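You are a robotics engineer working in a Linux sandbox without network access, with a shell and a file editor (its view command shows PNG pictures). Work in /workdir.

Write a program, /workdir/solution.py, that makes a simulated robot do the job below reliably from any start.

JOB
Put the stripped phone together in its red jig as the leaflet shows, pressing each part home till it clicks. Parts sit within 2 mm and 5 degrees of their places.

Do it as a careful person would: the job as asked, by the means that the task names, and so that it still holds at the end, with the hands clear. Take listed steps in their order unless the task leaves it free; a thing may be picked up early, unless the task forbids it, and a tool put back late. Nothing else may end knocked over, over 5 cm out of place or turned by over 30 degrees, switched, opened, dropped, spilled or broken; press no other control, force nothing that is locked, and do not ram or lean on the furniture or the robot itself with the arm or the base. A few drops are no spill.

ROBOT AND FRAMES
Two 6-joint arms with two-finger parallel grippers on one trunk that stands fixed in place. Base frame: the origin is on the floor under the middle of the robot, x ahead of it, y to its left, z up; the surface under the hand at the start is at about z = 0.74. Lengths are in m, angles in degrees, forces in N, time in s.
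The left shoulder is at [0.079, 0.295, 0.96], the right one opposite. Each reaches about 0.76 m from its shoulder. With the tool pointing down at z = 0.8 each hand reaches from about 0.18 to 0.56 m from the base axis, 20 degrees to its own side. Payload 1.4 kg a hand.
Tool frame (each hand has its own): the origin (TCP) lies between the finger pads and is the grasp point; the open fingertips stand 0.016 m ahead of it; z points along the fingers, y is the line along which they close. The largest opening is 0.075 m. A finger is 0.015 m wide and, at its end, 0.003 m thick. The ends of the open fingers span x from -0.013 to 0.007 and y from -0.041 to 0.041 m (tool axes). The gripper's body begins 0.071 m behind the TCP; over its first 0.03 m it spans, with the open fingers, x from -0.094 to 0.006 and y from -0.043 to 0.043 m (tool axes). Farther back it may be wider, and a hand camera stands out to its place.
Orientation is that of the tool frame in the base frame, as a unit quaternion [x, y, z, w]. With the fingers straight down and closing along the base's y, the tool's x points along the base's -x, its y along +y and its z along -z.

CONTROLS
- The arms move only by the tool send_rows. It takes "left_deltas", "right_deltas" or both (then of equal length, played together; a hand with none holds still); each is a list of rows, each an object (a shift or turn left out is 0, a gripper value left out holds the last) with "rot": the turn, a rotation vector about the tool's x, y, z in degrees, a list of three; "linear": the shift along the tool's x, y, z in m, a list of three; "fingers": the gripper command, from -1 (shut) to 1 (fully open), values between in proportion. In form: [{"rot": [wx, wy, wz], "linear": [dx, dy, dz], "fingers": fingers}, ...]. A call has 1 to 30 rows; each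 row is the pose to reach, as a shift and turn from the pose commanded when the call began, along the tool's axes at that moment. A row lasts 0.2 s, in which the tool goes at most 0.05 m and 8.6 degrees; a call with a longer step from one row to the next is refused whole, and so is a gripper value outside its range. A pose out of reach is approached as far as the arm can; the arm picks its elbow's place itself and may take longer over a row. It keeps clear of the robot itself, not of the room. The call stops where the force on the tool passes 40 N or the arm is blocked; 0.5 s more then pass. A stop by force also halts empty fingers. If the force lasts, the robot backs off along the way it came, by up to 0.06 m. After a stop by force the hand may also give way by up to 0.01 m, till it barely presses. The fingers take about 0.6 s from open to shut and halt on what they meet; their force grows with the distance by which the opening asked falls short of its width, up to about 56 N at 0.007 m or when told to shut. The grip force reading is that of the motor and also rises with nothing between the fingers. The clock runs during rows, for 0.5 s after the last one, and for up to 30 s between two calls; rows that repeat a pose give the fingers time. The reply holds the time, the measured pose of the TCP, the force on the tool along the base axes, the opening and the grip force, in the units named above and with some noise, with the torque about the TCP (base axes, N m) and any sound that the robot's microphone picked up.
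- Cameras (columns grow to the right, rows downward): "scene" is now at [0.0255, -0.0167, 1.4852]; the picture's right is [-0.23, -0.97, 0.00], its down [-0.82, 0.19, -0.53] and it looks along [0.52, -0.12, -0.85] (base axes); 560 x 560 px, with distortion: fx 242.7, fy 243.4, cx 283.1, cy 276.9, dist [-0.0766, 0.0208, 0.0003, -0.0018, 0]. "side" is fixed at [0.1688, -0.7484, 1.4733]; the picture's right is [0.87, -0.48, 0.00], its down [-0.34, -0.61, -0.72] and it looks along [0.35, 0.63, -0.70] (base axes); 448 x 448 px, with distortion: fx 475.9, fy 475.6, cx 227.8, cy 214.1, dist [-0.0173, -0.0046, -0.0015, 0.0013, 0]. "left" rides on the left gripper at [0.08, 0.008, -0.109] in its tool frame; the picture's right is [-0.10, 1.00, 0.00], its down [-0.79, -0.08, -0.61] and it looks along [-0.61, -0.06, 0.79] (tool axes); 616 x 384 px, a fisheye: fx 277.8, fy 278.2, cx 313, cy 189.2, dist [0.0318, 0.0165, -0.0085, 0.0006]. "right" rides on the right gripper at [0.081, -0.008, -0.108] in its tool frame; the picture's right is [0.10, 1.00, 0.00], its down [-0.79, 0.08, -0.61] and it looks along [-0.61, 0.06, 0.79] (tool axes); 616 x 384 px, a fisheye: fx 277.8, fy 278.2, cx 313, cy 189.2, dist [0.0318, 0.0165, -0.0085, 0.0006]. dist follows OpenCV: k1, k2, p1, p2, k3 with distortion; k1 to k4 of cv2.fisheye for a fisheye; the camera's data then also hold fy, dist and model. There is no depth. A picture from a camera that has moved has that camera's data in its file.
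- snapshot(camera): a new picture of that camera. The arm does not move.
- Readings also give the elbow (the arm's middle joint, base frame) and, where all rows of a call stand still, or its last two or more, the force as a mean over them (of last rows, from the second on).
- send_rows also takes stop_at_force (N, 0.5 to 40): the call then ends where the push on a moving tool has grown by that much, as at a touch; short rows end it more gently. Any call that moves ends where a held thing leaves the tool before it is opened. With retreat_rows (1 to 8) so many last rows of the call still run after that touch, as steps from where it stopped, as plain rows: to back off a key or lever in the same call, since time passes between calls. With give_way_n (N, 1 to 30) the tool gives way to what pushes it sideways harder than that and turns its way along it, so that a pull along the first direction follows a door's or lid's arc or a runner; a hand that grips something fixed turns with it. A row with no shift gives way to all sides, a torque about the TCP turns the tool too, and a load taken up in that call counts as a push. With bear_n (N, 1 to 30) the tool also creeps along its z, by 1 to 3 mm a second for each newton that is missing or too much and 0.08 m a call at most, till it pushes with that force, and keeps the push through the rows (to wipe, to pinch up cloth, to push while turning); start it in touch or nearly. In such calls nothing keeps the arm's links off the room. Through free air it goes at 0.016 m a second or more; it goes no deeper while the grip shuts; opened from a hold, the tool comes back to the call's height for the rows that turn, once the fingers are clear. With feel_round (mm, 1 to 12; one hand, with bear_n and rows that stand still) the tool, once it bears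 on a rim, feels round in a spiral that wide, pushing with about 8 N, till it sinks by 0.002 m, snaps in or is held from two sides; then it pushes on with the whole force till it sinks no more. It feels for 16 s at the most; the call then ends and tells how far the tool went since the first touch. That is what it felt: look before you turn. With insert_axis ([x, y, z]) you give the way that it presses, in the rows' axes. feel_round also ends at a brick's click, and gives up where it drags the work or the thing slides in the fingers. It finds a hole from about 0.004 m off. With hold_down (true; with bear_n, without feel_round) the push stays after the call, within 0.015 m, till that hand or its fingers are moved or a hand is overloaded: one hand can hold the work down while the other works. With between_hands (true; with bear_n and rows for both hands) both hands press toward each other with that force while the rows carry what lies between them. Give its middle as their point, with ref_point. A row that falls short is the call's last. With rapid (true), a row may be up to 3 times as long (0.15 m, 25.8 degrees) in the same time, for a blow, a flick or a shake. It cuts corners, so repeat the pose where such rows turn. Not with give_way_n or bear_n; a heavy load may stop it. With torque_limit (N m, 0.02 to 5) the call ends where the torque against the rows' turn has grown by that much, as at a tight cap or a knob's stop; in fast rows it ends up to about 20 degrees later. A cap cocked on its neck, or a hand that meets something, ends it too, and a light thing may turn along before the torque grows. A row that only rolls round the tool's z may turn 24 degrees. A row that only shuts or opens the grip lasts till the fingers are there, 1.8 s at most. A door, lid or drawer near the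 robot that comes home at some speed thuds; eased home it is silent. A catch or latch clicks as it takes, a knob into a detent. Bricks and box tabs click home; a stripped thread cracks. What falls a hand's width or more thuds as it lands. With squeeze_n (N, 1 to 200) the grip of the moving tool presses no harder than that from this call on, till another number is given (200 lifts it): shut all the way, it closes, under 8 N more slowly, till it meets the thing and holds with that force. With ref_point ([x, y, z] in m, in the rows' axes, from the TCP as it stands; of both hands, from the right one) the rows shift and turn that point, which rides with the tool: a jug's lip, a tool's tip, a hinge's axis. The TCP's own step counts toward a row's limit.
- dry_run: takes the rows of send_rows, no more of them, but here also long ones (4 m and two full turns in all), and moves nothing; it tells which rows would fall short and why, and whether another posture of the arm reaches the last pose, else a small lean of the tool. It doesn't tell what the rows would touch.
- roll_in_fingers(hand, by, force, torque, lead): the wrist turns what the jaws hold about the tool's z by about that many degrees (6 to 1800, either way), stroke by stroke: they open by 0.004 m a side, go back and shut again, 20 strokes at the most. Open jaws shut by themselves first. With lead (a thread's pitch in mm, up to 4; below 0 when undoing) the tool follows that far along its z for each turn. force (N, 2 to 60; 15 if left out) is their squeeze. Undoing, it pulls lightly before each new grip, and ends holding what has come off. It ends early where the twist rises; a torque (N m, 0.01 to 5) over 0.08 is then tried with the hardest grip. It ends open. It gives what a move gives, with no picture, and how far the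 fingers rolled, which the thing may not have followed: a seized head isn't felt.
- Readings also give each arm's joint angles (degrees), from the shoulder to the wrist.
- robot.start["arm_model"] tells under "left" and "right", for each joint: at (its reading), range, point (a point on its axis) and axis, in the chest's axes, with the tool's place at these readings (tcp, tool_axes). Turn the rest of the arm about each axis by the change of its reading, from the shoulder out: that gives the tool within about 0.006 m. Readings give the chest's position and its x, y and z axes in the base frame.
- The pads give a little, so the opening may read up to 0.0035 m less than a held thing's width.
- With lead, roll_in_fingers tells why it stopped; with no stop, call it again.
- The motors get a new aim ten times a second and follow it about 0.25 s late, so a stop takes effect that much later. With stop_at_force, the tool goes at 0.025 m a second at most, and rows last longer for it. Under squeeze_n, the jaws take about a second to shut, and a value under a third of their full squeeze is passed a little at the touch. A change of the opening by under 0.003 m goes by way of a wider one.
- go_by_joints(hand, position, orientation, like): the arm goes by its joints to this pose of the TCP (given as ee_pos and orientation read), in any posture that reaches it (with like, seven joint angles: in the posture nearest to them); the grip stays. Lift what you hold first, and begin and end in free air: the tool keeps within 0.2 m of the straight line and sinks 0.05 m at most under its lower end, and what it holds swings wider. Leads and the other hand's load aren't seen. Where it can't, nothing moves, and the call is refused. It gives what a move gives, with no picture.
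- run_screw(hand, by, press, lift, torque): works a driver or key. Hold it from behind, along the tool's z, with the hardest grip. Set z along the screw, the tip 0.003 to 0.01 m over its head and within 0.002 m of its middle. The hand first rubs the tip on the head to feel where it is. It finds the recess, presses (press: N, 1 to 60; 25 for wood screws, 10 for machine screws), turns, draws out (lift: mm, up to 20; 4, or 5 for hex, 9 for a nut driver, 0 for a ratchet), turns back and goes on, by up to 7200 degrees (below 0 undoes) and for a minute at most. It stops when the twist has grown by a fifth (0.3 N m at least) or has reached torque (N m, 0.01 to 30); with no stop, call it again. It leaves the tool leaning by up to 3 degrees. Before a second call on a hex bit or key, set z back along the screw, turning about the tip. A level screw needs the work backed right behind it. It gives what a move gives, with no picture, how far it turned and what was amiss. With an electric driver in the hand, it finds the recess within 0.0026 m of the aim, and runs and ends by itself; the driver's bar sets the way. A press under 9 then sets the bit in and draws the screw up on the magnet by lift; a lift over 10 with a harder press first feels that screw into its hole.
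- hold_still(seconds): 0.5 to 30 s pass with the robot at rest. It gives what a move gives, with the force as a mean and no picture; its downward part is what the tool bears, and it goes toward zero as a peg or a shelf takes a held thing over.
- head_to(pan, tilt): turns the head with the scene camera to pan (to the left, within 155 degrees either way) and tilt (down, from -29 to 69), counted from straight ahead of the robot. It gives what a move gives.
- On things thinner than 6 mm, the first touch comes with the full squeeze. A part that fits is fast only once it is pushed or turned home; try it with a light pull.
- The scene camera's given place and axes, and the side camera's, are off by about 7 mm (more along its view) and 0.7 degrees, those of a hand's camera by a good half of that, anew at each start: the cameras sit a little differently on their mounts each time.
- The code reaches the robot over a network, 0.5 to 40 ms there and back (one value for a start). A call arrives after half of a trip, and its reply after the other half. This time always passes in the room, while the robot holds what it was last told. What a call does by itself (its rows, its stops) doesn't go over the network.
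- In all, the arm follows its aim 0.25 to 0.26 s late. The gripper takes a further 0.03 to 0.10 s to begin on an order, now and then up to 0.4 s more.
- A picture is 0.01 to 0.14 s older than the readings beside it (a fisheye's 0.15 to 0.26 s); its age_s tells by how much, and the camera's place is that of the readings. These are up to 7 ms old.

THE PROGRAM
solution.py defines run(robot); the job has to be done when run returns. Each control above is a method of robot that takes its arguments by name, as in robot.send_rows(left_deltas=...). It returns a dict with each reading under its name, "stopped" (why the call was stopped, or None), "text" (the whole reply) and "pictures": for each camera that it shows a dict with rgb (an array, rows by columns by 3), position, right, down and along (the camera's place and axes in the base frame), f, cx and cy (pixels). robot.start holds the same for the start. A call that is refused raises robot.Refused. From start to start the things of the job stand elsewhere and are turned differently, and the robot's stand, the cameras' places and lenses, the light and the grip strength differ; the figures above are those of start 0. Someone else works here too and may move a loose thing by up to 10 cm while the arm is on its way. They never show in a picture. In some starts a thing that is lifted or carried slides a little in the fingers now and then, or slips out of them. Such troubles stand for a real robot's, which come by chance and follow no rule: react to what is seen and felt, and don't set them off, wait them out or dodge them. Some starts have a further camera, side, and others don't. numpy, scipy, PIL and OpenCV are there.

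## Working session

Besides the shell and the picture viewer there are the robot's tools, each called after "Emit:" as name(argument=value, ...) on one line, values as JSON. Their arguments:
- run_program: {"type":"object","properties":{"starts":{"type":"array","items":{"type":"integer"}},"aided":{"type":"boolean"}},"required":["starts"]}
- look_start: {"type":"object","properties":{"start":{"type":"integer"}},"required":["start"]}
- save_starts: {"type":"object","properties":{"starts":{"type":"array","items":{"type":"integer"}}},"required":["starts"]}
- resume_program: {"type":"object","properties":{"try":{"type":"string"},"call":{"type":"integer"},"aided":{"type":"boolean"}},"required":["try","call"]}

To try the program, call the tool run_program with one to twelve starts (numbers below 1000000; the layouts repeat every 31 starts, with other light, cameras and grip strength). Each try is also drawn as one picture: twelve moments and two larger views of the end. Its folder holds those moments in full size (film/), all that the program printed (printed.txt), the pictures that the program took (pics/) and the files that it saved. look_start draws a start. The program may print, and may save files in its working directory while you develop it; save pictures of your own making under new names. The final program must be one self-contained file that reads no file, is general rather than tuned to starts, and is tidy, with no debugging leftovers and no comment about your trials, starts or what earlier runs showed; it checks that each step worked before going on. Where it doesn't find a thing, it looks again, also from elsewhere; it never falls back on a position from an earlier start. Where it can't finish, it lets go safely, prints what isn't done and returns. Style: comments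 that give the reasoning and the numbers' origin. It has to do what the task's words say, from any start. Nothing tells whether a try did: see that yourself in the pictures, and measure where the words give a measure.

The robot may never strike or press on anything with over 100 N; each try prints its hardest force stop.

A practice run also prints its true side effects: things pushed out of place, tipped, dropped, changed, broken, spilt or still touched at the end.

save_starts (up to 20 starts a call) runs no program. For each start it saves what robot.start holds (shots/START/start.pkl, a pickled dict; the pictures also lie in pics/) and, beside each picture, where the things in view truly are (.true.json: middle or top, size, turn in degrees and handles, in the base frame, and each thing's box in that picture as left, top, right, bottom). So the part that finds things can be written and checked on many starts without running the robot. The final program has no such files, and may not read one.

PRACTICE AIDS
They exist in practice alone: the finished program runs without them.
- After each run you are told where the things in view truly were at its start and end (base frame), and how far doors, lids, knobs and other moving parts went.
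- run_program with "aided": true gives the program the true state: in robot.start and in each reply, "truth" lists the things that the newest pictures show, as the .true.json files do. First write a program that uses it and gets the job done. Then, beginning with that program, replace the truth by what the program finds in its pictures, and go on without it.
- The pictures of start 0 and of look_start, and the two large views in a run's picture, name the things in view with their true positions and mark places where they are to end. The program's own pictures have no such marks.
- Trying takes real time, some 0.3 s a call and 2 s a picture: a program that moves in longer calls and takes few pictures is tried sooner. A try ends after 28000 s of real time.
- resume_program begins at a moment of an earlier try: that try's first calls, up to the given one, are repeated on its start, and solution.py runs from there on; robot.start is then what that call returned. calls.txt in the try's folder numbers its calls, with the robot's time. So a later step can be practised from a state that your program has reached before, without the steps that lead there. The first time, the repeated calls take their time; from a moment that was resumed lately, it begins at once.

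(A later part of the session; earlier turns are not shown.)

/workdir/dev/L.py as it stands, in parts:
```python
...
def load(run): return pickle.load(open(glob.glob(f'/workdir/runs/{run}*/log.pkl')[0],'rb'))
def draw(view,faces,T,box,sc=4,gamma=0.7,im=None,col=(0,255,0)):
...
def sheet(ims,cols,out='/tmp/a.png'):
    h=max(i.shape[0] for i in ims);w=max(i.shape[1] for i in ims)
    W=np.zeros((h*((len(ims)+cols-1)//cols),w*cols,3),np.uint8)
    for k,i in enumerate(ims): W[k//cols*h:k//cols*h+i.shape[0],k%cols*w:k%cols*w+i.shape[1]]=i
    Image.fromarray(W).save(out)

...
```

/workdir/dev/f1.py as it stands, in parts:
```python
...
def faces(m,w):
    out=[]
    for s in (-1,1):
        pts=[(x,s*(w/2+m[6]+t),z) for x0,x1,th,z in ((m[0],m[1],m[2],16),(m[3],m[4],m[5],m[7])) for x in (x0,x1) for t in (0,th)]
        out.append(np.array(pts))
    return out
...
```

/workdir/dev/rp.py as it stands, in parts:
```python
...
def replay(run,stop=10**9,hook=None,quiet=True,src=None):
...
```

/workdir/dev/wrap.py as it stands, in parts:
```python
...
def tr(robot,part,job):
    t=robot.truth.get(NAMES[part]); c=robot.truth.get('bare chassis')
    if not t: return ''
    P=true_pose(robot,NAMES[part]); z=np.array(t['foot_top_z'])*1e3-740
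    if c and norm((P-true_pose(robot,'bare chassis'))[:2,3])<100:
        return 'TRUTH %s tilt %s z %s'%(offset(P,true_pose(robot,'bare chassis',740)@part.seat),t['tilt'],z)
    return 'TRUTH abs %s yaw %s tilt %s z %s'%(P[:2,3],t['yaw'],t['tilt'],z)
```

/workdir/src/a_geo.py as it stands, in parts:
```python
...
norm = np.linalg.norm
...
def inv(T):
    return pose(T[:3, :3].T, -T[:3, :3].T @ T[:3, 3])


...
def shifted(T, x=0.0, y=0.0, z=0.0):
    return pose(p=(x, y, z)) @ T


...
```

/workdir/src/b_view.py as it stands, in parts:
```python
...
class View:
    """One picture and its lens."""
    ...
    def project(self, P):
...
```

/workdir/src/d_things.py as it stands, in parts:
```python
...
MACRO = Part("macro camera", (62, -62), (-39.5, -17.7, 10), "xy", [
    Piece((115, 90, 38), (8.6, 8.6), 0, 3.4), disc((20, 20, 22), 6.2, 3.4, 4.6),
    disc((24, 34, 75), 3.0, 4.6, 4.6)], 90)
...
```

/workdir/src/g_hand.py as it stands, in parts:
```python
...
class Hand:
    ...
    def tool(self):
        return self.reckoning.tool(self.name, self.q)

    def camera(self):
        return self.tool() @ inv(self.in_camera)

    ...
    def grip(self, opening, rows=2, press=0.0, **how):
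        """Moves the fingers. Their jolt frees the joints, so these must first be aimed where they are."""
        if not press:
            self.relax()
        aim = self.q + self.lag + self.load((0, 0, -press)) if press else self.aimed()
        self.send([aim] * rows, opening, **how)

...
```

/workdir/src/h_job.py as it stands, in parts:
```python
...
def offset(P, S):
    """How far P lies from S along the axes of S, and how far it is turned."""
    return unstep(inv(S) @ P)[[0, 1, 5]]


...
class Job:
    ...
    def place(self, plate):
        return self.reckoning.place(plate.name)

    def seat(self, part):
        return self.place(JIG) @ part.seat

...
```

```bash
cd /workdir; for s in 17 25; do echo "#### $s"; sed -n '/=====/,$p' runs/021_start$s/printed.txt | sed -n "$([ $s = 17 ] && echo 53,85 || echo 33,75)p" | cut -c1-170; done
```

```text
#### 17
      miss [ 1.25  0.36  5.27  0.21 -0.37  0.01] [-0.8 -1.3 -0.3] TRUTH [1.5 0.7 0. ] tilt 0 z [15. 20.]
      miss [-0.8   0.37  3.26 -0.13  0.12 -0.17] [0.3 0.7 0.8] 
      miss [ 0.65 -0.46  2.51 -0.25 -0.13  0.03] [-4.2 -1.7  0.8] 
      miss [-0.7   1.85  7.89  0.31  0.09  0.06] [ 0.1 -1.   0.2] 
      miss [-0.11  0.99  5.72  0.32 -0.16  0.15] [ 0.4 -0.7  1.5] 
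      miss [-0.21  0.23  3.86 -0.02  0.07  0.29] [-1.  -1.   0.7] 
   held search 0.38989531648941067 [0.  0.5 0. ]
   in hand [ 0.    0.63  0.16  0.   -0.   -0.05] [0.1  0.13 0.12 0.16 0.15 0.5 ] 7.9
   look 70 right ['jig', 'small rest'] innov [-0.71  0.28 -0.98]
      miss [-0.4   0.57  3.72  0.06  0.06  0.07] [1.2 0.5 0.4] TRUTH [-0.5  0.7  0. ] tilt 0 z [14. 19.]
   opened [-0.12 -0.4   3.38 -0.16  0.06  0.07]
   look 74 right ['jig', 'small rest'] innov [ 0.56 -0.21  0.87]
   locate macro camera 0.61 [ 0.5 -2.   0. ]
      fit [ 0.36 -2.06 -1.1 ] 12.0 TRUTH [-0.5 -0.3  0. ] tilt 0 z [12. 16.]
   lies [ 0.07 -1.6  -1.03]
   touch [ 2.94 -0.69  2.87  0.15  0.18  0.21] [ 0.2 -1.3  2.3]
   press 4 [ 3.75 -0.41  4.19  0.28  0.18  0.3 ] [2.4 1.2 5.9]
   press 6 [ 4.42 -0.11  5.77  0.32  0.18  0.52] [-0.8  1.2  7.8]
   press 9 [5.33 0.09 6.74 0.32 0.18 0.52] [ 2.6  2.4 11.6]
Setback: the right hand's way leads into the bench.
   stage macro camera [ 552.93 -103.41  752.  ] -91.48275133245217 Grip(90, 16, 0)
   look 81 right ['jig', 'small rest'] innov [-0.07  0.01 -0.24]
   locate macro camera 0.6 [8.  0.5 0. ]
      fit [ 7.79  0.84 -0.57] 12.0 TRUTH [7.5 0.7 5. ] tilt 11 z [10. 17.]
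   pick miss [-1.03  0.1  -1.38 -0.41 -0.29  0.22] [0.3 0.4 1.5]
   pick miss [ 2.04 -1.79  1.73  0.39  0.26  0.09] [-5.3 -1.9  0.3]
   pick miss [-1.38  0.25 -1.48 -0.08 -0.3   0.05] [0.2 0.4 1.5]
   pick miss [-1.7   0.32  0.17 -0.08 -0.07  0.05] [0.6 0.3 0.9]
   closed 7.8 37.5 [-2.01 -0.26 -0.47 -0.06 -0.07  0.16]
   held search 0.5369854499026028 [ 0.25 -0.    0.  ]
   in hand [ 0.03  0.09  0.11  0.02  0.01 -0.06] [0.09 0.13 0.12 0.16 0.15 0.49] 7.8
   look 89 right ['jig', 'small rest'] innov [ 0.82 -0.01  0.58]
      miss [ 1.33 -2.05  5.04 -0.28 -0.15 -0.23] [-3.2 -1.5  0. ] TRUTH [ 1.5 -1.3 -1. ] tilt 2 z [14. 19.]
#### 25
   press 9 [ 5.08 -0.39  5.12  0.36  0.62  0.3 ] [-3.7 -1.4 10.5]
Setback: the right hand's way leads into the bench.
   stage macro camera [ 561.27 -102.67  752.  ] -89.72089142030211 Grip(90, 20, 0)
   look 49 right ['jig', 'small rest'] innov [-0.66  2.26  0.11]
   locate macro camera 0.08 [-2. -3. -0.]
   look 51 right ['jig', 'small rest', 'large rest'] innov [ 1.28 -0.46 -1.89]
   hunt [ 528.93 -224.16] -112.22089142030211 0.22271361325048486
   look 53 right ['small rest', 'jig'] innov [ 1.94 -2.23 -2.03]
   hunt [ 529.93 -223.72] -112.2208914203021 0.1926624115687581
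   look 55 right ['jig', 'small rest', 'large rest'] innov [0.91 1.1  0.32]
   hunt [ 528.32 -223.69] -67.2208914203021 0.2767135273378942
   look 58 left ['small rest'] innov [ 1.02 -3.82 -0.43]
   hunt [532.33 107.39] -112.22089142030212 0.15892540938953498
   look 61 right ['jig', 'large rest'] innov [ 0.02  1.22 -0.22]
   hunt [ 529.98 -224.62] -89.7208914203021 0.21307337656435657
   look 64 left ['small rest'] innov [ 0.51 -0.63  0.03]
   hunt [553.31 -80.14] -44.72089142030212 0.11901493455037775
   look 67 right ['jig', 'large rest'] innov [ 1.11  0.86 -0.4 ]
   hunt [ 531.85 -224.17] -78.47089142030208 0.20867599547200333
Setback: the macro camera isn't there.
   stage macro camera [ 561.27 -102.67  752.  ] -89.72089142030211 Grip(90, 20, 0)
   look 69 right ['jig', 'small rest'] innov [ 2.01 -3.46  0.24]
   locate macro camera 0.07 [-1.  -1.5  0. ]
   look 71 right ['jig', 'small rest', 'large rest'] innov [-0.01 -0.33 -0.86]
   hunt [ 529.8  -225.02] -89.7208914203021 0.2172022827225341
   look 73 right ['small rest', 'jig'] innov [ 0.84 -2.27 -1.61]
   hunt [ 530.8  -224.58] -112.22089142030212 0.19204896800569143
   look 75 right ['jig', 'small rest', 'large rest'] innov [-0.18  0.87  0.23]
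   hunt [ 529.2  -225.42] -89.72089142030211 0.2909070012878341
   look 78 left ['small rest'] innov [ 0.07 -1.31 -0.11]
   hunt [492.1    3.19] -67.22089142030212 0.16040497668760495
   look 81 right ['jig', 'large rest'] innov [-0.15  1.06 -0.02]
   hunt [ 530.85 -225.48] -89.7208914203021 0.21963733944349118
   look 84 left ['small rest'] innov [ 0.61 -0.92 -0.51]
   hunt [493.1    2.77] -134.7208914203021 0.11715158117055706
   look 87 right ['jig', 'large rest'] innov [1.29 1.5  0.21]
   hunt [ 532.72 -225.04] -78.4708914203021 0.20331425892537036
Setback: the macro camera isn't there.
   stage macro camera [ 561.27 -102.67  752.  ] -89.72089142030211 Grip(90, 20, 0)
   look 89 right ['jig', 'small rest'] innov [ 1.66 -2.65  0.08]
   locate macro camera 0.07 [ 0. -1.  0.]
   look 91 right ['jig', 'small rest', 'large rest'] innov [-0.69 -0.6  -1.03]
   hunt [ 530.67 -225.89] -112.22089142030211 0.21964492980295164
```

```bash
cd /workdir; for s in 14 5; do echo "#### $s"; sed -n '/=====/,/hunt/p' runs/021_start$s/printed.txt | head -60 | grep -v "held search"| cut -c1-150; done; cat dev/crop.py
```

```text
#### 14
   ===== ['macro camera'] 20 69.0 0
   stage macro camera [475.39 -12.14 753.  ] -74.96361399097987 Grip(90, 20, 0)
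   relay right Grip(180, 8, 0)
   look 22 right ['small rest'] innov [-0.65 -0.87  0.13]
   locate macro camera 0.62 [0.5  0.   5.62]
      fit [ 0.04 -0.11  1.59] 13.0 TRUTH abs [462.  -7.] yaw -74.0 tilt 0 z [13. 18.]
   pick miss [ 0.09  0.29 -0.51 -0.14 -0.17 -0.09] [0.3 0.5 1.1]
   closed 8.4 16.5 [ 0.88  0.11 -0.61 -0.11 -0.33  0.07]
   spot [ 370. -100.] -90.0 78.19514444533554 Grip(90, 20, 0)
   stage macro camera [ 369.78 -100.22  740.  ] -89.97720334033471 Grip(90, 20, 0)
   look 30 right [] innov [0. 0. 0.]
   locate macro camera 0.68 [-0.5 -1.5  0. ]
      fit [-0.57 -1.28  0.1 ] 0.0 TRUTH abs [358. -98.] yaw -89.0 tilt 0 z [0. 5.]
   pick miss [-0.22 -0.11 -0.03  0.3   0.   -0.07] [1.5 0.3 7. ]
   closed 7.9 25.4 [-0.48  2.01  0.49 -0.26 -0.21  0.16]
   in hand [0.01 0.36 0.16 0.03 0.01 0.03] [0.08 0.13 0.11 0.16 0.15 0.49] 7.9
   look 34 right ['jig'] innov [ 3.46 -5.65 -0.46]
      miss [ 3.4   3.09  3.82 -0.01 -0.32 -0.24] [ 0.2 -0.3  0.4] TRUTH [2.5 3.7 0. ] tilt 1 z [14. 19.]
      miss [0.21 0.89 6.32 0.31 0.12 0.07] [ 0.4 -0.3  0.4] 
      miss [ 0.2   0.74  4.54 -0.02 -0.01  0.05] [-1.8 -0.9  0.9] 
      miss [ 0.64 -1.02  3.18 -0.03 -0.    0.06] [0.4 0.7 0.5] 
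      miss [-1.01  0.44  5.14 -0.01 -0.    0.05] [-0.7 -0.4  0.9] 
      miss [-0.09  0.23  3.85 -0.01 -0.09 -0.08] [-3.4 -1.6  0.4] 
   in hand [0.05 0.37 0.16 0.02 0.01 0.02] [0.08 0.13 0.11 0.16 0.15 0.49] 7.9
   look 41 right ['jig'] innov [-0.26  0.31 -0.32]
      miss [ 0.43 -0.23  3.49 -0.25 -0.25 -0.14] [-1.7 -1.3 -0.3] TRUTH [-0.5 -0.3  0. ] tilt 2 z [14. 19.]
   opened [ 0.5  -0.05  3.58 -0.25 -0.16 -0.  ]
   look 45 right ['jig', 'small rest'] innov [-0.58 -2.04  1.18]
   locate macro camera 0.67 [ 2.  -2.5  0. ]
      fit [ 2.05 -2.36 -1.11] 12.0 TRUTH [-0.5 -0.3  0. ] tilt 0 z [12. 16.]
   lies [ 0.38 -1.17 -1.17]
   touch [ 1.45 -0.44  2.04  0.15 -0.03  0.15] [ 0.8 -0.3  3. ]
   press 4 [ 1.68 -0.32  2.9   0.16 -0.16  0.27] [ 1.1 -0.4  7.6]
   press 6 [ 1.71 -0.41  3.62  0.43 -0.17  0.57] [-0.2  0.   8.9]
   press 9 [ 2.09 -1.31  4.73  0.81 -0.17  0.73] [-4.2 -2.1  9.8]
Setback: the right hand's way leads into the bench.
   stage macro camera [ 569.92 -114.21  752.  ] -92.58100095302217 Grip(90, 20, 0)
   look 52 right ['jig', 'small rest'] innov [-0.57 -0.95 -1.33]
   locate macro camera 0.08 [ 2.  -4.5  7. ]
   look 54 right ['jig', 'large rest', 'small rest'] innov [ 1.14  0.64 -1.58]
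   hunt [ 536.64 -236.77] -92.58100095302218 0.2587588918502564
#### 5
   ===== ['macro camera'] 20 69.0 0
   stage macro camera [438.89 183.9  753.  ] -123.99782902810176 Grip(180, 36, 0)
   relay left Grip(90, 0, 0)
   look 23 left ['small rest'] innov [-0.2   0.45  0.25]
   locate macro camera 0.66 [-0.    0.    5.62]
      fit [ 0.16 -0.08  1.08] 13.0 TRUTH abs [444. 172.] yaw -126.0 tilt 0 z [13. 18.]
   pick miss [ 0.6  -0.42  0.81  0.1   0.12  0.01] [-0.8 -0.5  0.5]
   pick miss [-1.12  0.26 -0.48 -0.19 -0.04  0.23] [ 0.  -0.6  0.4]
   closed 8.3 24.6 [-1.19 -0.17 -0.88 -0.19 -0.04  0.23]
   spot [370. -50.] -90.0 80.0632700316225 Grip(90, 16, 0)
   stage macro camera [369.72 -50.39 740.  ] -90.0762665126184 Grip(90, 16, 0)
   look 33 right [] innov [0. 0. 0.]
   locate macro camera 0.6 [-2.5  0.   0. ]
      fit [-2.33  0.35  0.98] 0.0 TRUTH abs [371. -57.] yaw -92.0 tilt 0 z [0. 5.]
   pick miss [ 0.17 -0.53  0.83  0.39 -0.06  0.1 ] [0.  0.2 4.2]
   closed 7.9 21.2 [ 0.27 -0.42  0.8   0.5  -0.18  0.09]
   in hand [-0.06  0.74  0.01  0.01 -0.01  0.1 ] [0.07 0.13 0.12 0.16 0.15 0.49] 7.9
   look 37 right ['jig'] innov [ 2.46 -1.99 -1.48]
      miss [ 2.8   1.16  5.99  0.15 -0.12 -0.22] [ 0.1 -1.1  1.7] TRUTH [ 2.5  1.7 -1. ] tilt 1 z [17. 21.]
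      miss [-0.15  0.15  5.01  0.15  0.08  0.04] [-0.1 -1.   1.2] 
   in hand [-0.06  0.71 -0.02  0.02 -0.01  0.07] [0.08 0.13 0.12 0.16 0.15 0.49] 7.9
   look 40 right ['jig'] innov [-0.21  0.25 -0.24]
      miss [ 0.36 -0.15  4.63  0.04  0.19  0.08] [ 0.3 -0.3  0.3] TRUTH [ 0.5 -0.3  0. ] tilt 1 z [15. 20.]
   opened [0.77 0.05 4.83 0.04 0.19 0.08]
   look 44 right ['jig'] innov [ 0.44  0.43 -0.03]
   locate macro camera 0.61 [-1.  -1.5  0. ]
      fit [-1.14 -1.91 -2.81] 12.0 TRUTH [-0.5 -0.3  0. ] tilt 0 z [12. 16.]
   lies [-0.4  -2.25 -2.75]
   stage macro camera [511.76 -36.3  752.  ] -90.58333295663995 Grip(90, 16, 0)
   look 46 right ['jig'] innov [ 0.21 -0.01 -0.1 ]
   locate macro camera 0.63 [-0.5  0.5 -0. ]
      fit [-0.42  0.38  0.77] 12.0 TRUTH [-0.5 -0.3  0. ] tilt 0 z [12. 16.]
   pick miss [-0.24 -0.02 -0.57  0.01  0.01 -0.21] [ 0.2 -0.7  0.8]
   pick miss [-0.6   0.49 -1.55 -0.18 -0.1   0.16] [ 0.  -0.7  0.2]
   pick miss [0.5  0.39 0.88 0.15 0.01 0.01] [-0.4 -0.3  0.4]
   pick miss [ 0.5  -0.6   1.27  0.25 -0.1  -0.12] [-0.7 -0.8  0.4]
   pick miss [ 1.4  -0.44  1.91  0.18  0.24  0.23] [-2.8 -1.   1.1]
   pick miss [-1.69  0.41 -1.22  0.01 -0.11 -0.2 ] [0.6 0.5 1. ]
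   pick miss [-1.05  0.3  -0.49 -0.16 -0.1   0.28] [1.9 1.2 0.5]
   closed 8.0 38.3 [-1.4  -0.31 -0.14 -0.04  0.01  0.26]
   in hand [-0.05  0.82  0.1   0.02 -0.01  0.04] [0.08 0.13 0.12 0.16 0.15 0.49] 8.0
   look 57 right ['jig'] innov [-0.12  0.18 -0.04]
      miss [-0.53  0.65  7.64  0.26  0.27  0.24] [1.6 0.8 0.8] TRUTH [-0.5  1.7  0. ] tilt 0 z [17. 22.]
      miss [0.02 0.06 4.21 0.03 0.05 0.21] [-0.5 -0.9  0.5] 
   in hand [-0.06  0.76  0.05  0.03 -0.01  0.06] [0.08 0.13 0.12 0.16 0.15 0.49] 8.0
   look 60 right ['jig'] innov [-0.07 -0.07  0.02]
      miss [0.41 0.31 4.28 0.04 0.   0.21] [-0.5 -0.6  0. ] TRUTH [0.5 1.7 0. ] tilt 0 z [14. 19.]
   opened [0.61 0.41 4.28 0.03 0.02 0.1 ]
   look 64 right ['jig'] innov [ 0.25 -0.13 -0.01]
   locate macro camera 0.62 [-0.  0.  0.]
      fit [-0.18 -0.33 -0.96] 12.0 TRUTH [0.5 1.7 0. ] tilt 0 z [12. 16.]
   lies [ 0.44 -0.14 -0.77]
   touch [ 1.2  -0.17  2.98  0.07  0.11  0.01] [-2.8 -1.7  3.5]
   press 4 [ 1.6  -0.25  3.56  0.21 -0.    0.22] [-1.9 -1.2  5.1]
   press 6 [ 1.8  -0.44  4.2   0.22 -0.12  0.33] [-0.3  0.   8.8]
   press 9 [ 2.44 -0.31  4.51  0.34 -0.23  0.43] [-0.3  0.6 12.3]
exec(open('/workdir/dev/L.py').read())
# crop.py cols box run:i,i,i run:i,i
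import os
cols=int(sys.argv[1]); x0,y0,x1,y1=eval(sys.argv[2]); ims=[]
for a in sys.argv[3:]:
    run,ii=a.split(':'); L=load(run)
    for i in map(int,ii.split(',')):
        (h,p),=L[i][1]['pictures'].items(); sc=max(1,int(1500/cols/(x1-x0)))
        im=cv2.resize((255*(p['rgb'][y0:y1,x0:x1]/255.)**.8).astype(np.uint8),None,fx=sc,fy=sc,interpolation=cv2.INTER_CUBIC)
        cv2.putText(im,'%s %d %s'%(run[-3:],i,h[0]),(5,18),0,.6,(255,255,0),2); ims.append(im)
if os.path.exists('/tmp/a.png'): os.remove('/tmp/a.png')
sheet(ims,cols)
```

```bash
cd /workdir; grep -A12 "stage macro" runs/021_start{11,9,2}/printed.txt | grep -E "stage"; for s in 11 9 2; do echo "## $s"; grep -E "=====|stage|lies|touch|press|heard|fit " runs/021_start$s/printed.txt | awk '/=====/{print;next} /stage/{st=$NF; st=$(NF-2)$(NF-1)$NF; next} /fit /{f=$0; next} /lies/{sub(/.*TRUTH/,"T",f); printf "%s %s %s\n", st,$0,f; next} {print}' | cut -c1-120 | head -$([ $s = 11 ] && echo 70 || echo 12); done; python3 dev/crop.py 3 "(230,150,400,300)" 021_start14:41,45,52 021_start5:44,46,64
```

```text
runs/021_start11/printed.txt:   stage macro camera [388.78 110.28 753.  ] -109.55409251744013 Grip(180, 16, 0)
runs/021_start11/printed.txt:   stage macro camera [370.68 -50.24 740.  ] -90.09684153088172 Grip(90, 0, 0)
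runs/021_start9/printed.txt:   stage macro camera [431.2  -84.58 753.  ] -80.36452651188254 Grip(90, 0, 0)
runs/021_start9/printed.txt:   stage macro camera [ 340.92 -199.42  740.  ] -89.90019345540259 Grip(90, 0, 0)
runs/021_start9/printed.txt:   stage macro camera [ 441.96 -206.31  752.  ] -95.97941770934852 Grip(90, 0, 0)
runs/021_start2/printed.txt:   stage macro camera [525.57  -2.96 753.  ] -57.84625839248665 Grip(90, 20, 0)
runs/021_start2/printed.txt:   stage macro camera [ 370.64 -174.06  740.  ] -149.73509951714334 Grip(180, 0, 0)
## 11
   ===== ['macro camera'] 21 71.5 0
Grip(90,0,0)    lies [ 0.07 -0.83  2.26] T [-0.5 -0.3  0. ] tilt 0 z [12. 16.]
   [46 send_rows] ['heard: snap']
   touch [ 0.5  -0.04  3.11  0.11  0.16  0.01] [-0.9 -1.3  2.8]
   ===== ['main camera'] 49 136.9 1
Grip(180,0,0)    lies [-0.47 -0.   -2.78] T [-0.8 -0.2  0. ] tilt 0 z [12. 17.]
   [78 send_rows] ['heard: snap']
   touch [ 0.22  0.39  2.13 -0.06  0.02  0.11] [1.5 0.9 3.8]
   ===== ['main board'] 81 210.6 2
Grip(90,4,0)    lies [ 0.12 -0.13 -0.52] T [-0.8  0.1  0. ] tilt 0 z [12. 15.]
   [108 send_rows] ['heard: snap']
   touch [ 0.37  0.47  1.78  0.08 -0.06  0.21] [2.1 0.3 3.3]
   ===== ['copper shield'] 111 285.8 3
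Grip(180,0,0)    lies [-0.72  0.24  0.21] T [-1.1  0.3  0. ] tilt 0 z [14. 16.]
   [149 send_rows] ['heard: snap']
   touch [ 0.24  0.54  2.47 -0.08 -0.    0.03] [-0.4 -1.   3. ]
   ===== ['loudspeaker'] 152 379.2 4
Grip(90,0,0)    lies [0.36 0.45 0.11] T [1.7 0.4 0. ] tilt 0 z [12. 16.]
   [178 send_rows] ['heard: snap']
   touch [-0.5   0.15  2.64  0.08 -0.09  0.04] [ 1.3 -0.8  3.1]
   ===== ['charging board'] 181 450.9 5
Grip(90,0,0)    lies [ 0.05 -0.49 -0.52] T [ 0.8 -0.5  0. ] tilt 0 z [12. 14.]
   [206 send_rows] ['heard: snap']
   touch [-0.57 -0.07  0.68 -0.26 -0.17 -0.02] [-0.6 -1.3  2.3]
   ===== ['vibration motor'] 209 516.9 6
Grip(90,0,0)    lies [-0.13 -1.31  0.93] T [ 0.7 -0.7  1. ] tilt 0 z [12. 15.]
   [235 send_rows] ['heard: snap']
   touch [0.57 0.17 2.33 0.12 0.04 0.01] [2.  0.8 4.4]
   ===== ['battery'] 238 580.8 7
Grip(180,0,0)    lies [-1.21 -0.72 -0.15] T [0.1 0.  0. ] tilt 0 z [12. 16.]
   touch [-0.4   1.07  1.93 -0.27 -0.16  0.25] [-0.6 -0.7  1.9]
   [258 send_rows] ['heard: snap']
   press 4 [-0.68  1.39  3.2  -0.28 -0.32  0.25] [-1.7 -0.5  3.9]
   ===== ['flex strip'] 261 626.7 8
Grip(180,-12,0)    lies [-1.   -0.21  0.05] T [ 0.  -0.8  0. ] tilt 0 z [14. 17.]
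   [278 send_rows] ['heard: snap']
   touch [-0.74  0.79  0.54 -0.03 -0.19  0.25] [-0.8 -0.5  2.7]
   ===== ['board cover'] 281 667.2 9
Grip(180,0,0)    lies [ 0.04 -0.47  0.6 ] T [-0.8 -1.   0. ] tilt 0 z [12. 18.]
   [308 send_rows] ['heard: snap']
   touch [-0.45  1.5   2.66 -0.28  0.08  0.15] [-0.7 -1.8  1.7]
   ===== ['inner frame'] 311 743.7 10
Grip(180,0,0)    lies [-0.78 -0.66 -0.38] T [ 0. -1.  0.] tilt 0 z [12. 18.]
   touch [-0.22  0.73  2.03 -0.12 -0.03 -0.1 ] [-2.  -1.   2.7]
   press 4 [-0.91  0.75  2.82 -0.05 -0.11 -0.1 ] [-1.9 -1.2  5.9]
   press 6 [-1.39  0.76  3.13  0.03 -0.03 -0.1 ] [0.9 0.5 8.8]
   [332 send_rows] ['heard: snap']
   press 9 [-1.56  0.77  3.86  0.2   0.13 -0.11] [ 1.5 -1.2  8.5]
   ===== ['back panel'] 335 794.4 11
Grip(180,-4,0)    lies [-0.75 -0.48  0.06] T [0. 0. 0.] tilt 0 z [18. 20.]
   touch [-0.    1.27  1.49 -0.05  0.18  0.03] [0.4 0.7 2.5]
   [353 send_rows] ['heard: snap']
   press 4 [-0.32  1.66  3.14 -0.21  0.18  0.02] [-2.8 -1.9  5.5]
   ===== ['lens bezel'] 356 834.5 12
Grip(90,0,0)    lies [ 0.75  0.16 -0.16] T [ 0.2 -0.2  0. ] tilt 0 z [20. 22.]
   [392 send_rows] ['heard: snap']
   touch [-1.64  0.87  1.53 -0.02 -0.25  0.14] [2.7 1.3 4.4]
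   ===== [] 395 923.8 13
## 9
   ===== ['macro camera'] 20 69.8 0
Grip(90,0,0)    lies [ 0.2  -1.45 -4.5 ] T [-0.5 -0.3  0. ] tilt 0 z [12. 16.]
Grip(90,0,0)    lies [ 0.18 -0.99 -0.47] T [-0.5 -0.3  0. ] tilt 0 z [12. 16.]
   [61 send_rows] ['heard: snap']
   touch [ 0.5  -0.39  2.37  0.05  0.07  0.2 ] [1.4 0.3 1.8]
   ===== ['main camera'] 64 152.3 1
Grip(180,0,0)    lies [-0.77  0.73 -1.98] T [-0.8  0.8  0. ] tilt 0 z [12. 17.]
   [91 send_rows] ['heard: snap']
   touch [-0.25  1.08  2.19 -0.28  0.09  0.08] [-0.9 -1.1  2.6]
   ===== ['main board'] 94 218.6 2
Grip(90,0,0)    lies [ 0.19 -0.38  0.65] T [-0.8 -0.9  0. ] tilt 0 z [12. 15.]
   [134 send_rows] ['heard: snap']
## 2
   ===== ['macro camera'] 38 130.3 0
Grip(180,0,0)    lies [ 0.38 -0.46 -0.52] T [-0.5 -0.3  0. ] tilt 0 z [12. 16.]
   [64 send_rows] ['heard: snap']
   touch [ 0.07  1.26  2.8  -0.03  0.2   0.12] [ 1.  -0.1  2.8]
   ===== ['main camera'] 67 194.7 1
Grip(180,0,0)    lies [-0.18  0.05 -1.75] T [-0.8 -0.2  0. ] tilt 0 z [12. 17.]
   [103 send_rows] ['heard: snap']
   touch [ 0.37 -0.13  2.27 -0.    0.01 -0.03] [0.7 0.8 4.5]
   ===== ['main board'] 106 290.9 2
Grip(90,8,0)    lies [-0.05  0.03 -0.09] T [-0.8  0.1  0. ] tilt 0 z [12. 15.]
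   [133 send_rows] ['heard: snap']
   touch [-0.48  0.58  1.13  0.31 -0.34  0.  ] [ 1.5 -0.1  4.2]
```

View /tmp/a.png

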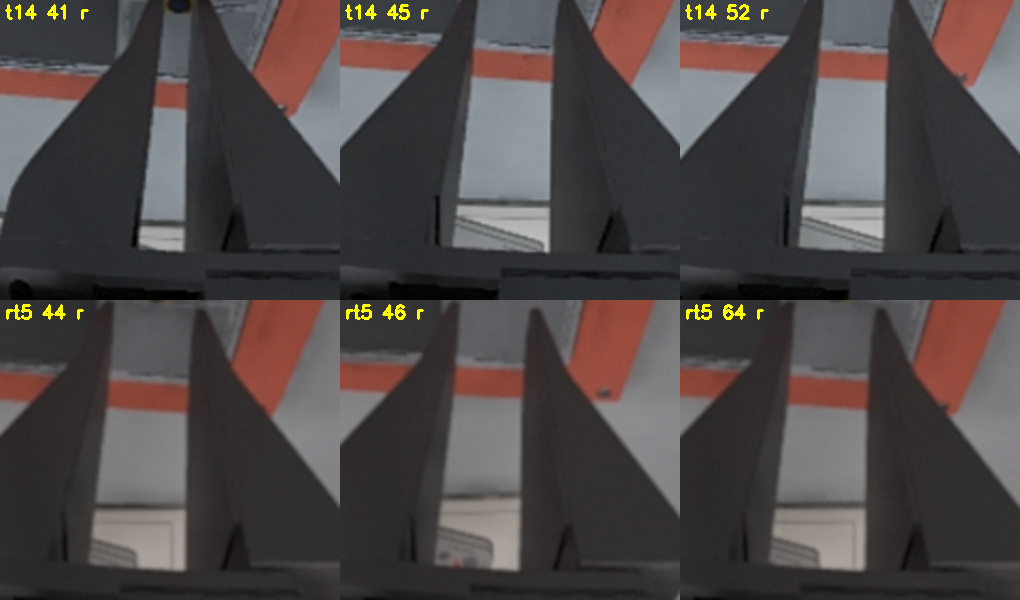

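```bash
cd /workdir; python3 dev/crop.py 3 "(270,95,350,165)" 021_start14:41,45,52 021_start5:44,46,64
```

```text
(no output)
```

View /tmp/a.png

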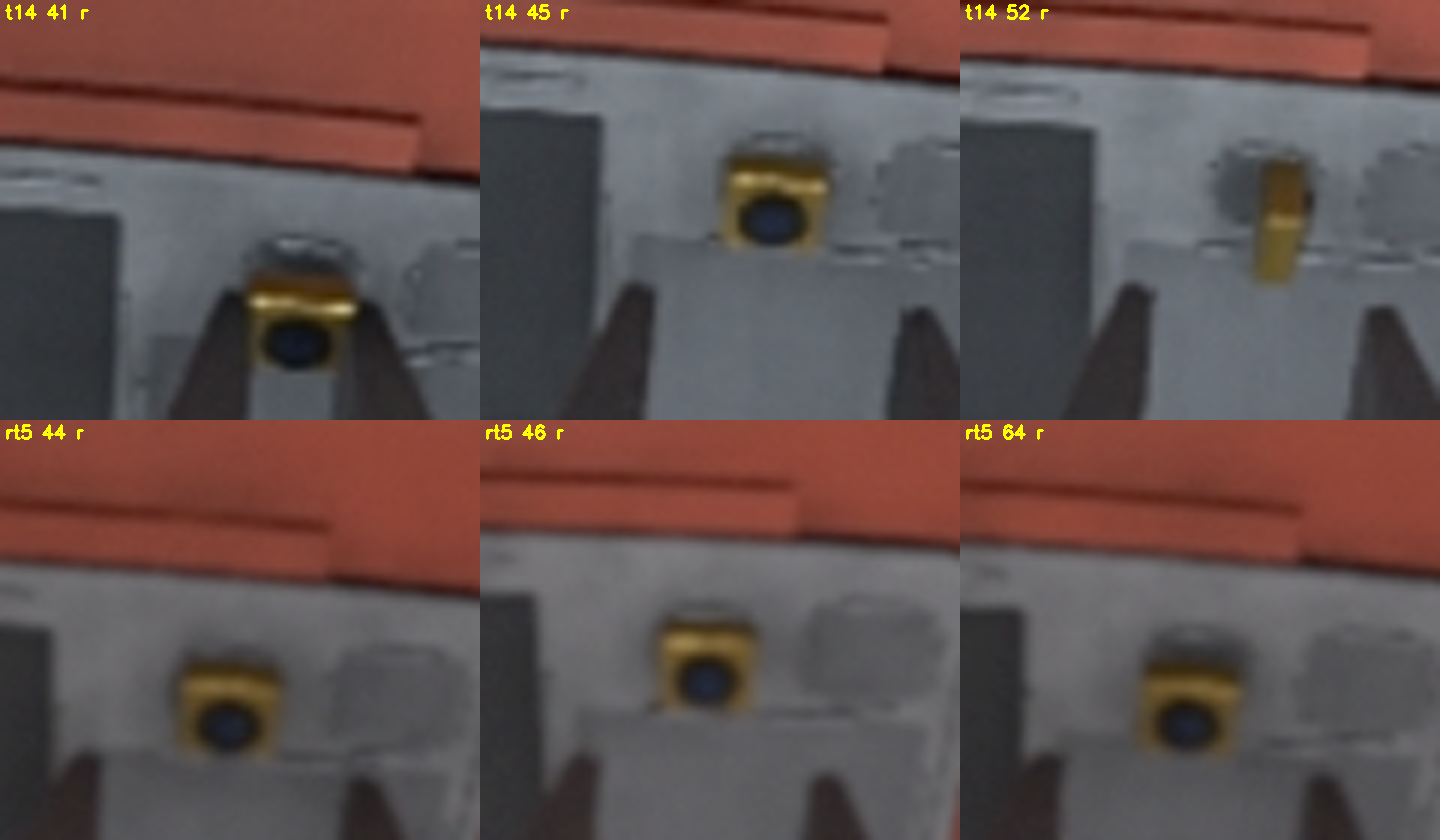

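```bash
cd /workdir; cat dev/rp.py dev/show.py | head -90
```

```text
# replay a run's own solution.py against its log; hooks get (index, hand, view)
import glob,pickle,sys,io,contextlib
import numpy as np
class Done(Exception): pass
class Replay:
    class Refused(Exception): pass
    def __init__(s,L,stop=10**9): s.L=L; s.i=0; s.start=L[0][1]; s.stop=stop
    def __getattr__(s,name):
        def g(**kw):
            s.i+=1
            if s.i>=min(len(s.L),s.stop): raise Done()
            t,r,c=s.L[s.i]
            assert c[0]==name,(s.i,c[0],name)
            return r
        return g
def replay(run,stop=10**9,hook=None,quiet=True,src=None):
    d=glob.glob(f'/workdir/runs/{run}*')[0]
    L=pickle.load(open(d+'/log.pkl','rb'))
    G={}; exec(src or open(d+'/solution.py').read(),G)
    R=Replay(L,stop); P=G['Proxy'](R)
    if hook: hook(G,R)
    try:
        with contextlib.redirect_stdout(io.StringIO() if quiet else sys.stdout): G['main'](P)
    except Done: pass
    return G
exec(open('/workdir/dev/L.py').read())
# show.py run first last [cols] : crops round the fingertips
L=load(sys.argv[1]); a,b=int(sys.argv[2]),int(sys.argv[3]); cols=int(sys.argv[4]) if len(sys.argv)>4 else 3
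box=eval(sys.argv[5]) if len(sys.argv)>5 else (243,110,383,210)
ims=[]
for i,h,p,r in pics(L):
    if a<=i<=b and h in('left','right'):
        x0,y0,x1,y1=box; sc=max(1,int(1700/cols/(x1-x0)))
        im=cv2.resize((255*(p['rgb'][y0:y1,x0:x1]/255.)**.75).astype(np.uint8),None,fx=sc,fy=sc,interpolation=cv2.INTER_CUBIC)
        cv2.putText(im,'%d %s'%(i,h),(5,18),0,.6,(255,255,0),2); ims.append(im)
import os
if os.path.exists('/tmp/a.png'): os.remove('/tmp/a.png')
sheet(ims,cols)
```

```bash
cd /workdir; ls runs/021_start14 runs/021_start14/pics | head -20; cat > dev/v1.py <<'E'
# v1.py run:call,call ... : overlay of fit (green) and seat+2 (red) at locate calls
exec(open('/workdir/dev/L.py').read()); sys.path.insert(0,'/workdir/dev'); import rp,os
ims=[]
for a in sys.argv[1:]:
    run,ii=a.split(':'); ii=list(map(int,ii.split(',')))
    def hook(G,R):
        old=G['Job'].locate
        def locate(s,hand,view,part,half):
            P=old(s,hand,view,part,half)
            if R.i in ii:
                C=inv(hand.camera()); T=C@P; u,v=view.project(T[:3,3]).astype(int); r=int(part.radius*2.2+10)
                box=(max(u-r,0),max(v-r,0),u+r,v+r); sc=int(240/r)
                raw=draw(view,[],T,box,sc)
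                im=draw(view,part.faces,T,box,sc)
                draw(view,part.faces[:1],C@shifted(s.seat(part),z=part.proud),box,sc,im=im,col=(255,0,0))
                ims.extend([raw,im]); print(run,R.i,offset(P,s.seat(part)),'cam',inv(P)@hand.camera()[:,3])
            return P
        G['Job'].locate=locate
    rp.replay(run,max(ii)+1,hook)
if os.path.exists('/tmp/a.png'): os.remove('/tmp/a.png')
sheet(ims,4)
E
python3 dev/v1.py 021_start14:45 021_start5:44 021_start17:74 021_start11:44
```

```text
runs/021_start14:
calls.txt
film
film.png
log.pkl
pics
printed.txt
solution.py

runs/021_start14/pics:
000_left.json
000_left.png
000_right.json
000_right.png
000_scene.json
000_scene.png
000_side.json
000_side.png
003_scene.json
003_scene.png
```

View /tmp/a.png

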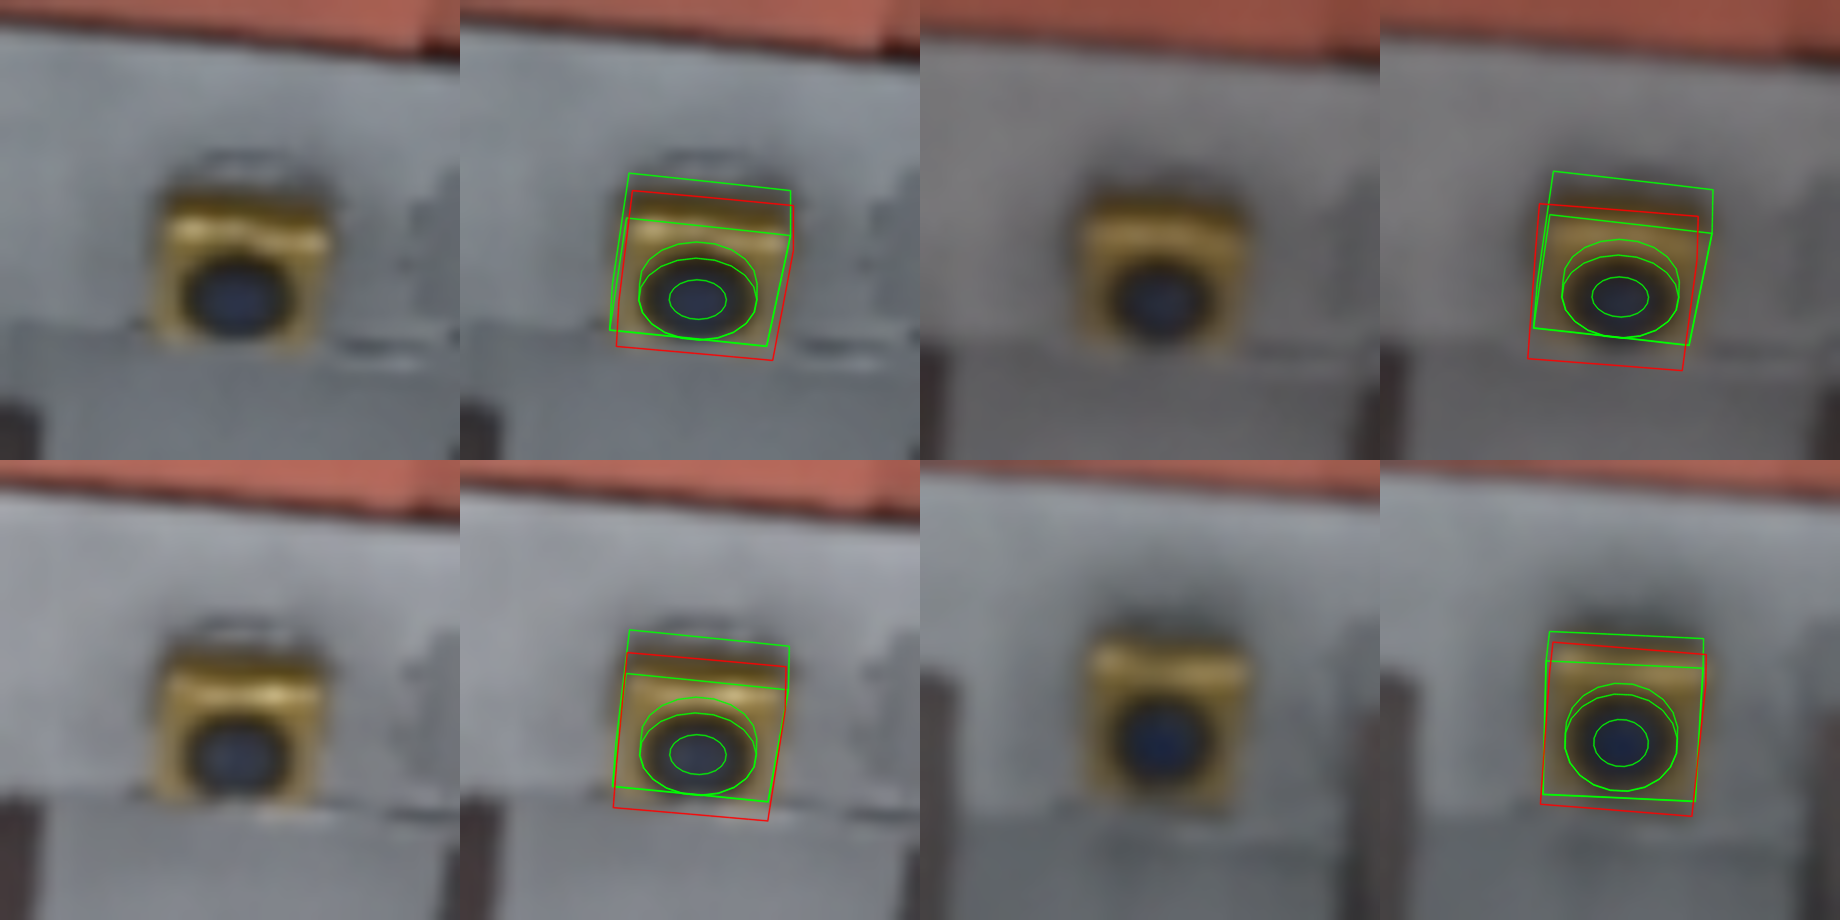

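```bash
cd /workdir; cat > dev/v2.py <<'E'
# collect locate / in-hand samples of runs into ds2/<run>.pkl
exec(open('/workdir/dev/L.py').read()); sys.path.insert(0,'/workdir/dev'); import rp,os
os.makedirs('ds2',exist_ok=True)
for run in sys.argv[1:]:
    run,_,stop=run.partition(':'); out=[]
    def hook(G,R):
        old=G['Job'].locate; oldh=G['Job'].measure_hold
        def rec(kind,s,hand,view,part,P):
            t=s.robot.truth.get(G['NAMES'][part]); c=s.robot.truth.get('bare chassis')
            out.append(dict(kind=kind,run=run,i=R.i,part=part.name,pic=hand.picture,free=view.free>0,grey=view.grey,camera=hand.camera(),P=P,seat=s.seat(part),
              truth=t and dict(t),chassis=c and dict(c),slot=s.place(G['rest_of'](part))@part.slot,plates=[p.name for p in getattr(view,'plates',[])]))
        def locate(s,hand,view,part,half):
            P=old(s,hand,view,part,half); rec('locate',s,hand,view,part,P); return P
        def mh(s,view,grip,held):
            H=oldh(s,view,grip,held); rec('held',s,s.right,view,grip.part,s.right.tool()@H); return H
        G['Job'].locate=locate; G['Job'].measure_hold=mh
    rp.replay(run,int(stop or 10**6),hook)
    pickle.dump(out,open(f'ds2/{run}.pkl','wb')); print(run,len(out))
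E
(python3 dev/v2.py 021_start11 021_start14:47 021_start5:66 021_start25:44 &  python3 dev/v2.py 021_start9:440 021_start17:82 021_start2:140; wait); cat start0/pics/*scene*.true.json 2>/dev/null | head -5; python3 - <<'E'
import json,glob
for t in json.load(open(glob.glob('/workdir/shots/0/pics/*scene*.true.json')[0])):
    print(t['name'],t.get('size'))
E
```

```text
021_start11 65
021_start14 5
021_start5 9
021_start25 5
021_start9 69
021_start17 10
021_start2 5Traceback (most recent call last):
  File "<stdin>", line 3, in <module>
TypeError: string indices must be integers, not 'str'
```

```bash
cd /workdir; cat > /tmp/q.py <<'E'
exec(open('/workdir/dev/L.py').read()); import os
D=[d for f in sorted(glob.glob('ds2/021*')) for d in pickle.load(open(f,'rb'))]
print({d['part']:d['truth'].get('size') for d in D if d['truth']})
M=[d for d in D if d['part']=='macro camera']
ims=[]
for d in M:
    C=inv(d['camera']); T=C@d['P']; e=inv(T)[:3,3]; ang=np.degrees(np.arctan2(norm(e[:2]),e[2]))
    if ang>50 and len(ims)<12 and (d['kind']=='held' or d['P'][2,3]!=752):
        view=View(d['pic']); u,v=view.project(T[:3,3]).astype(int); r=17; box=(u-r,v-r+2,u+r,v+r+2)
        a=draw(view,[],T,box,8); cv2.putText(a,'%s %d %d'%(d['kind'],ang,norm(e)),(3,14),0,.5,(255,255,0),1)
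        ims+= [a,draw(view,MACRO.faces,T,box,8)]
os.remove('/tmp/a.png'); sheet(ims,6)
E
python3 /tmp/q.py
```

```text
{'macro camera': [0.009, 0.009, 0.005], 'main camera': [0.012, 0.012, 0.005], 'main board': [0.036, 0.034, 0.003], 'copper shield': [0.018, 0.02, 0.002], 'loudspeaker': [0.018, 0.017, 0.004], 'charging board': [0.018, 0.019, 0.003], 'vibration motor': [0.01, 0.01, 0.003], 'battery': [0.066, 0.048, 0.004], 'flex strip': [0.083, 0.009, 0.002], 'board cover': [0.037, 0.055, 0.006], 'inner frame': [0.136, 0.062, 0.007], 'back panel': [0.136, 0.062, 0.002], 'lens bezel': [0.03, 0.015, 0.002]}
```

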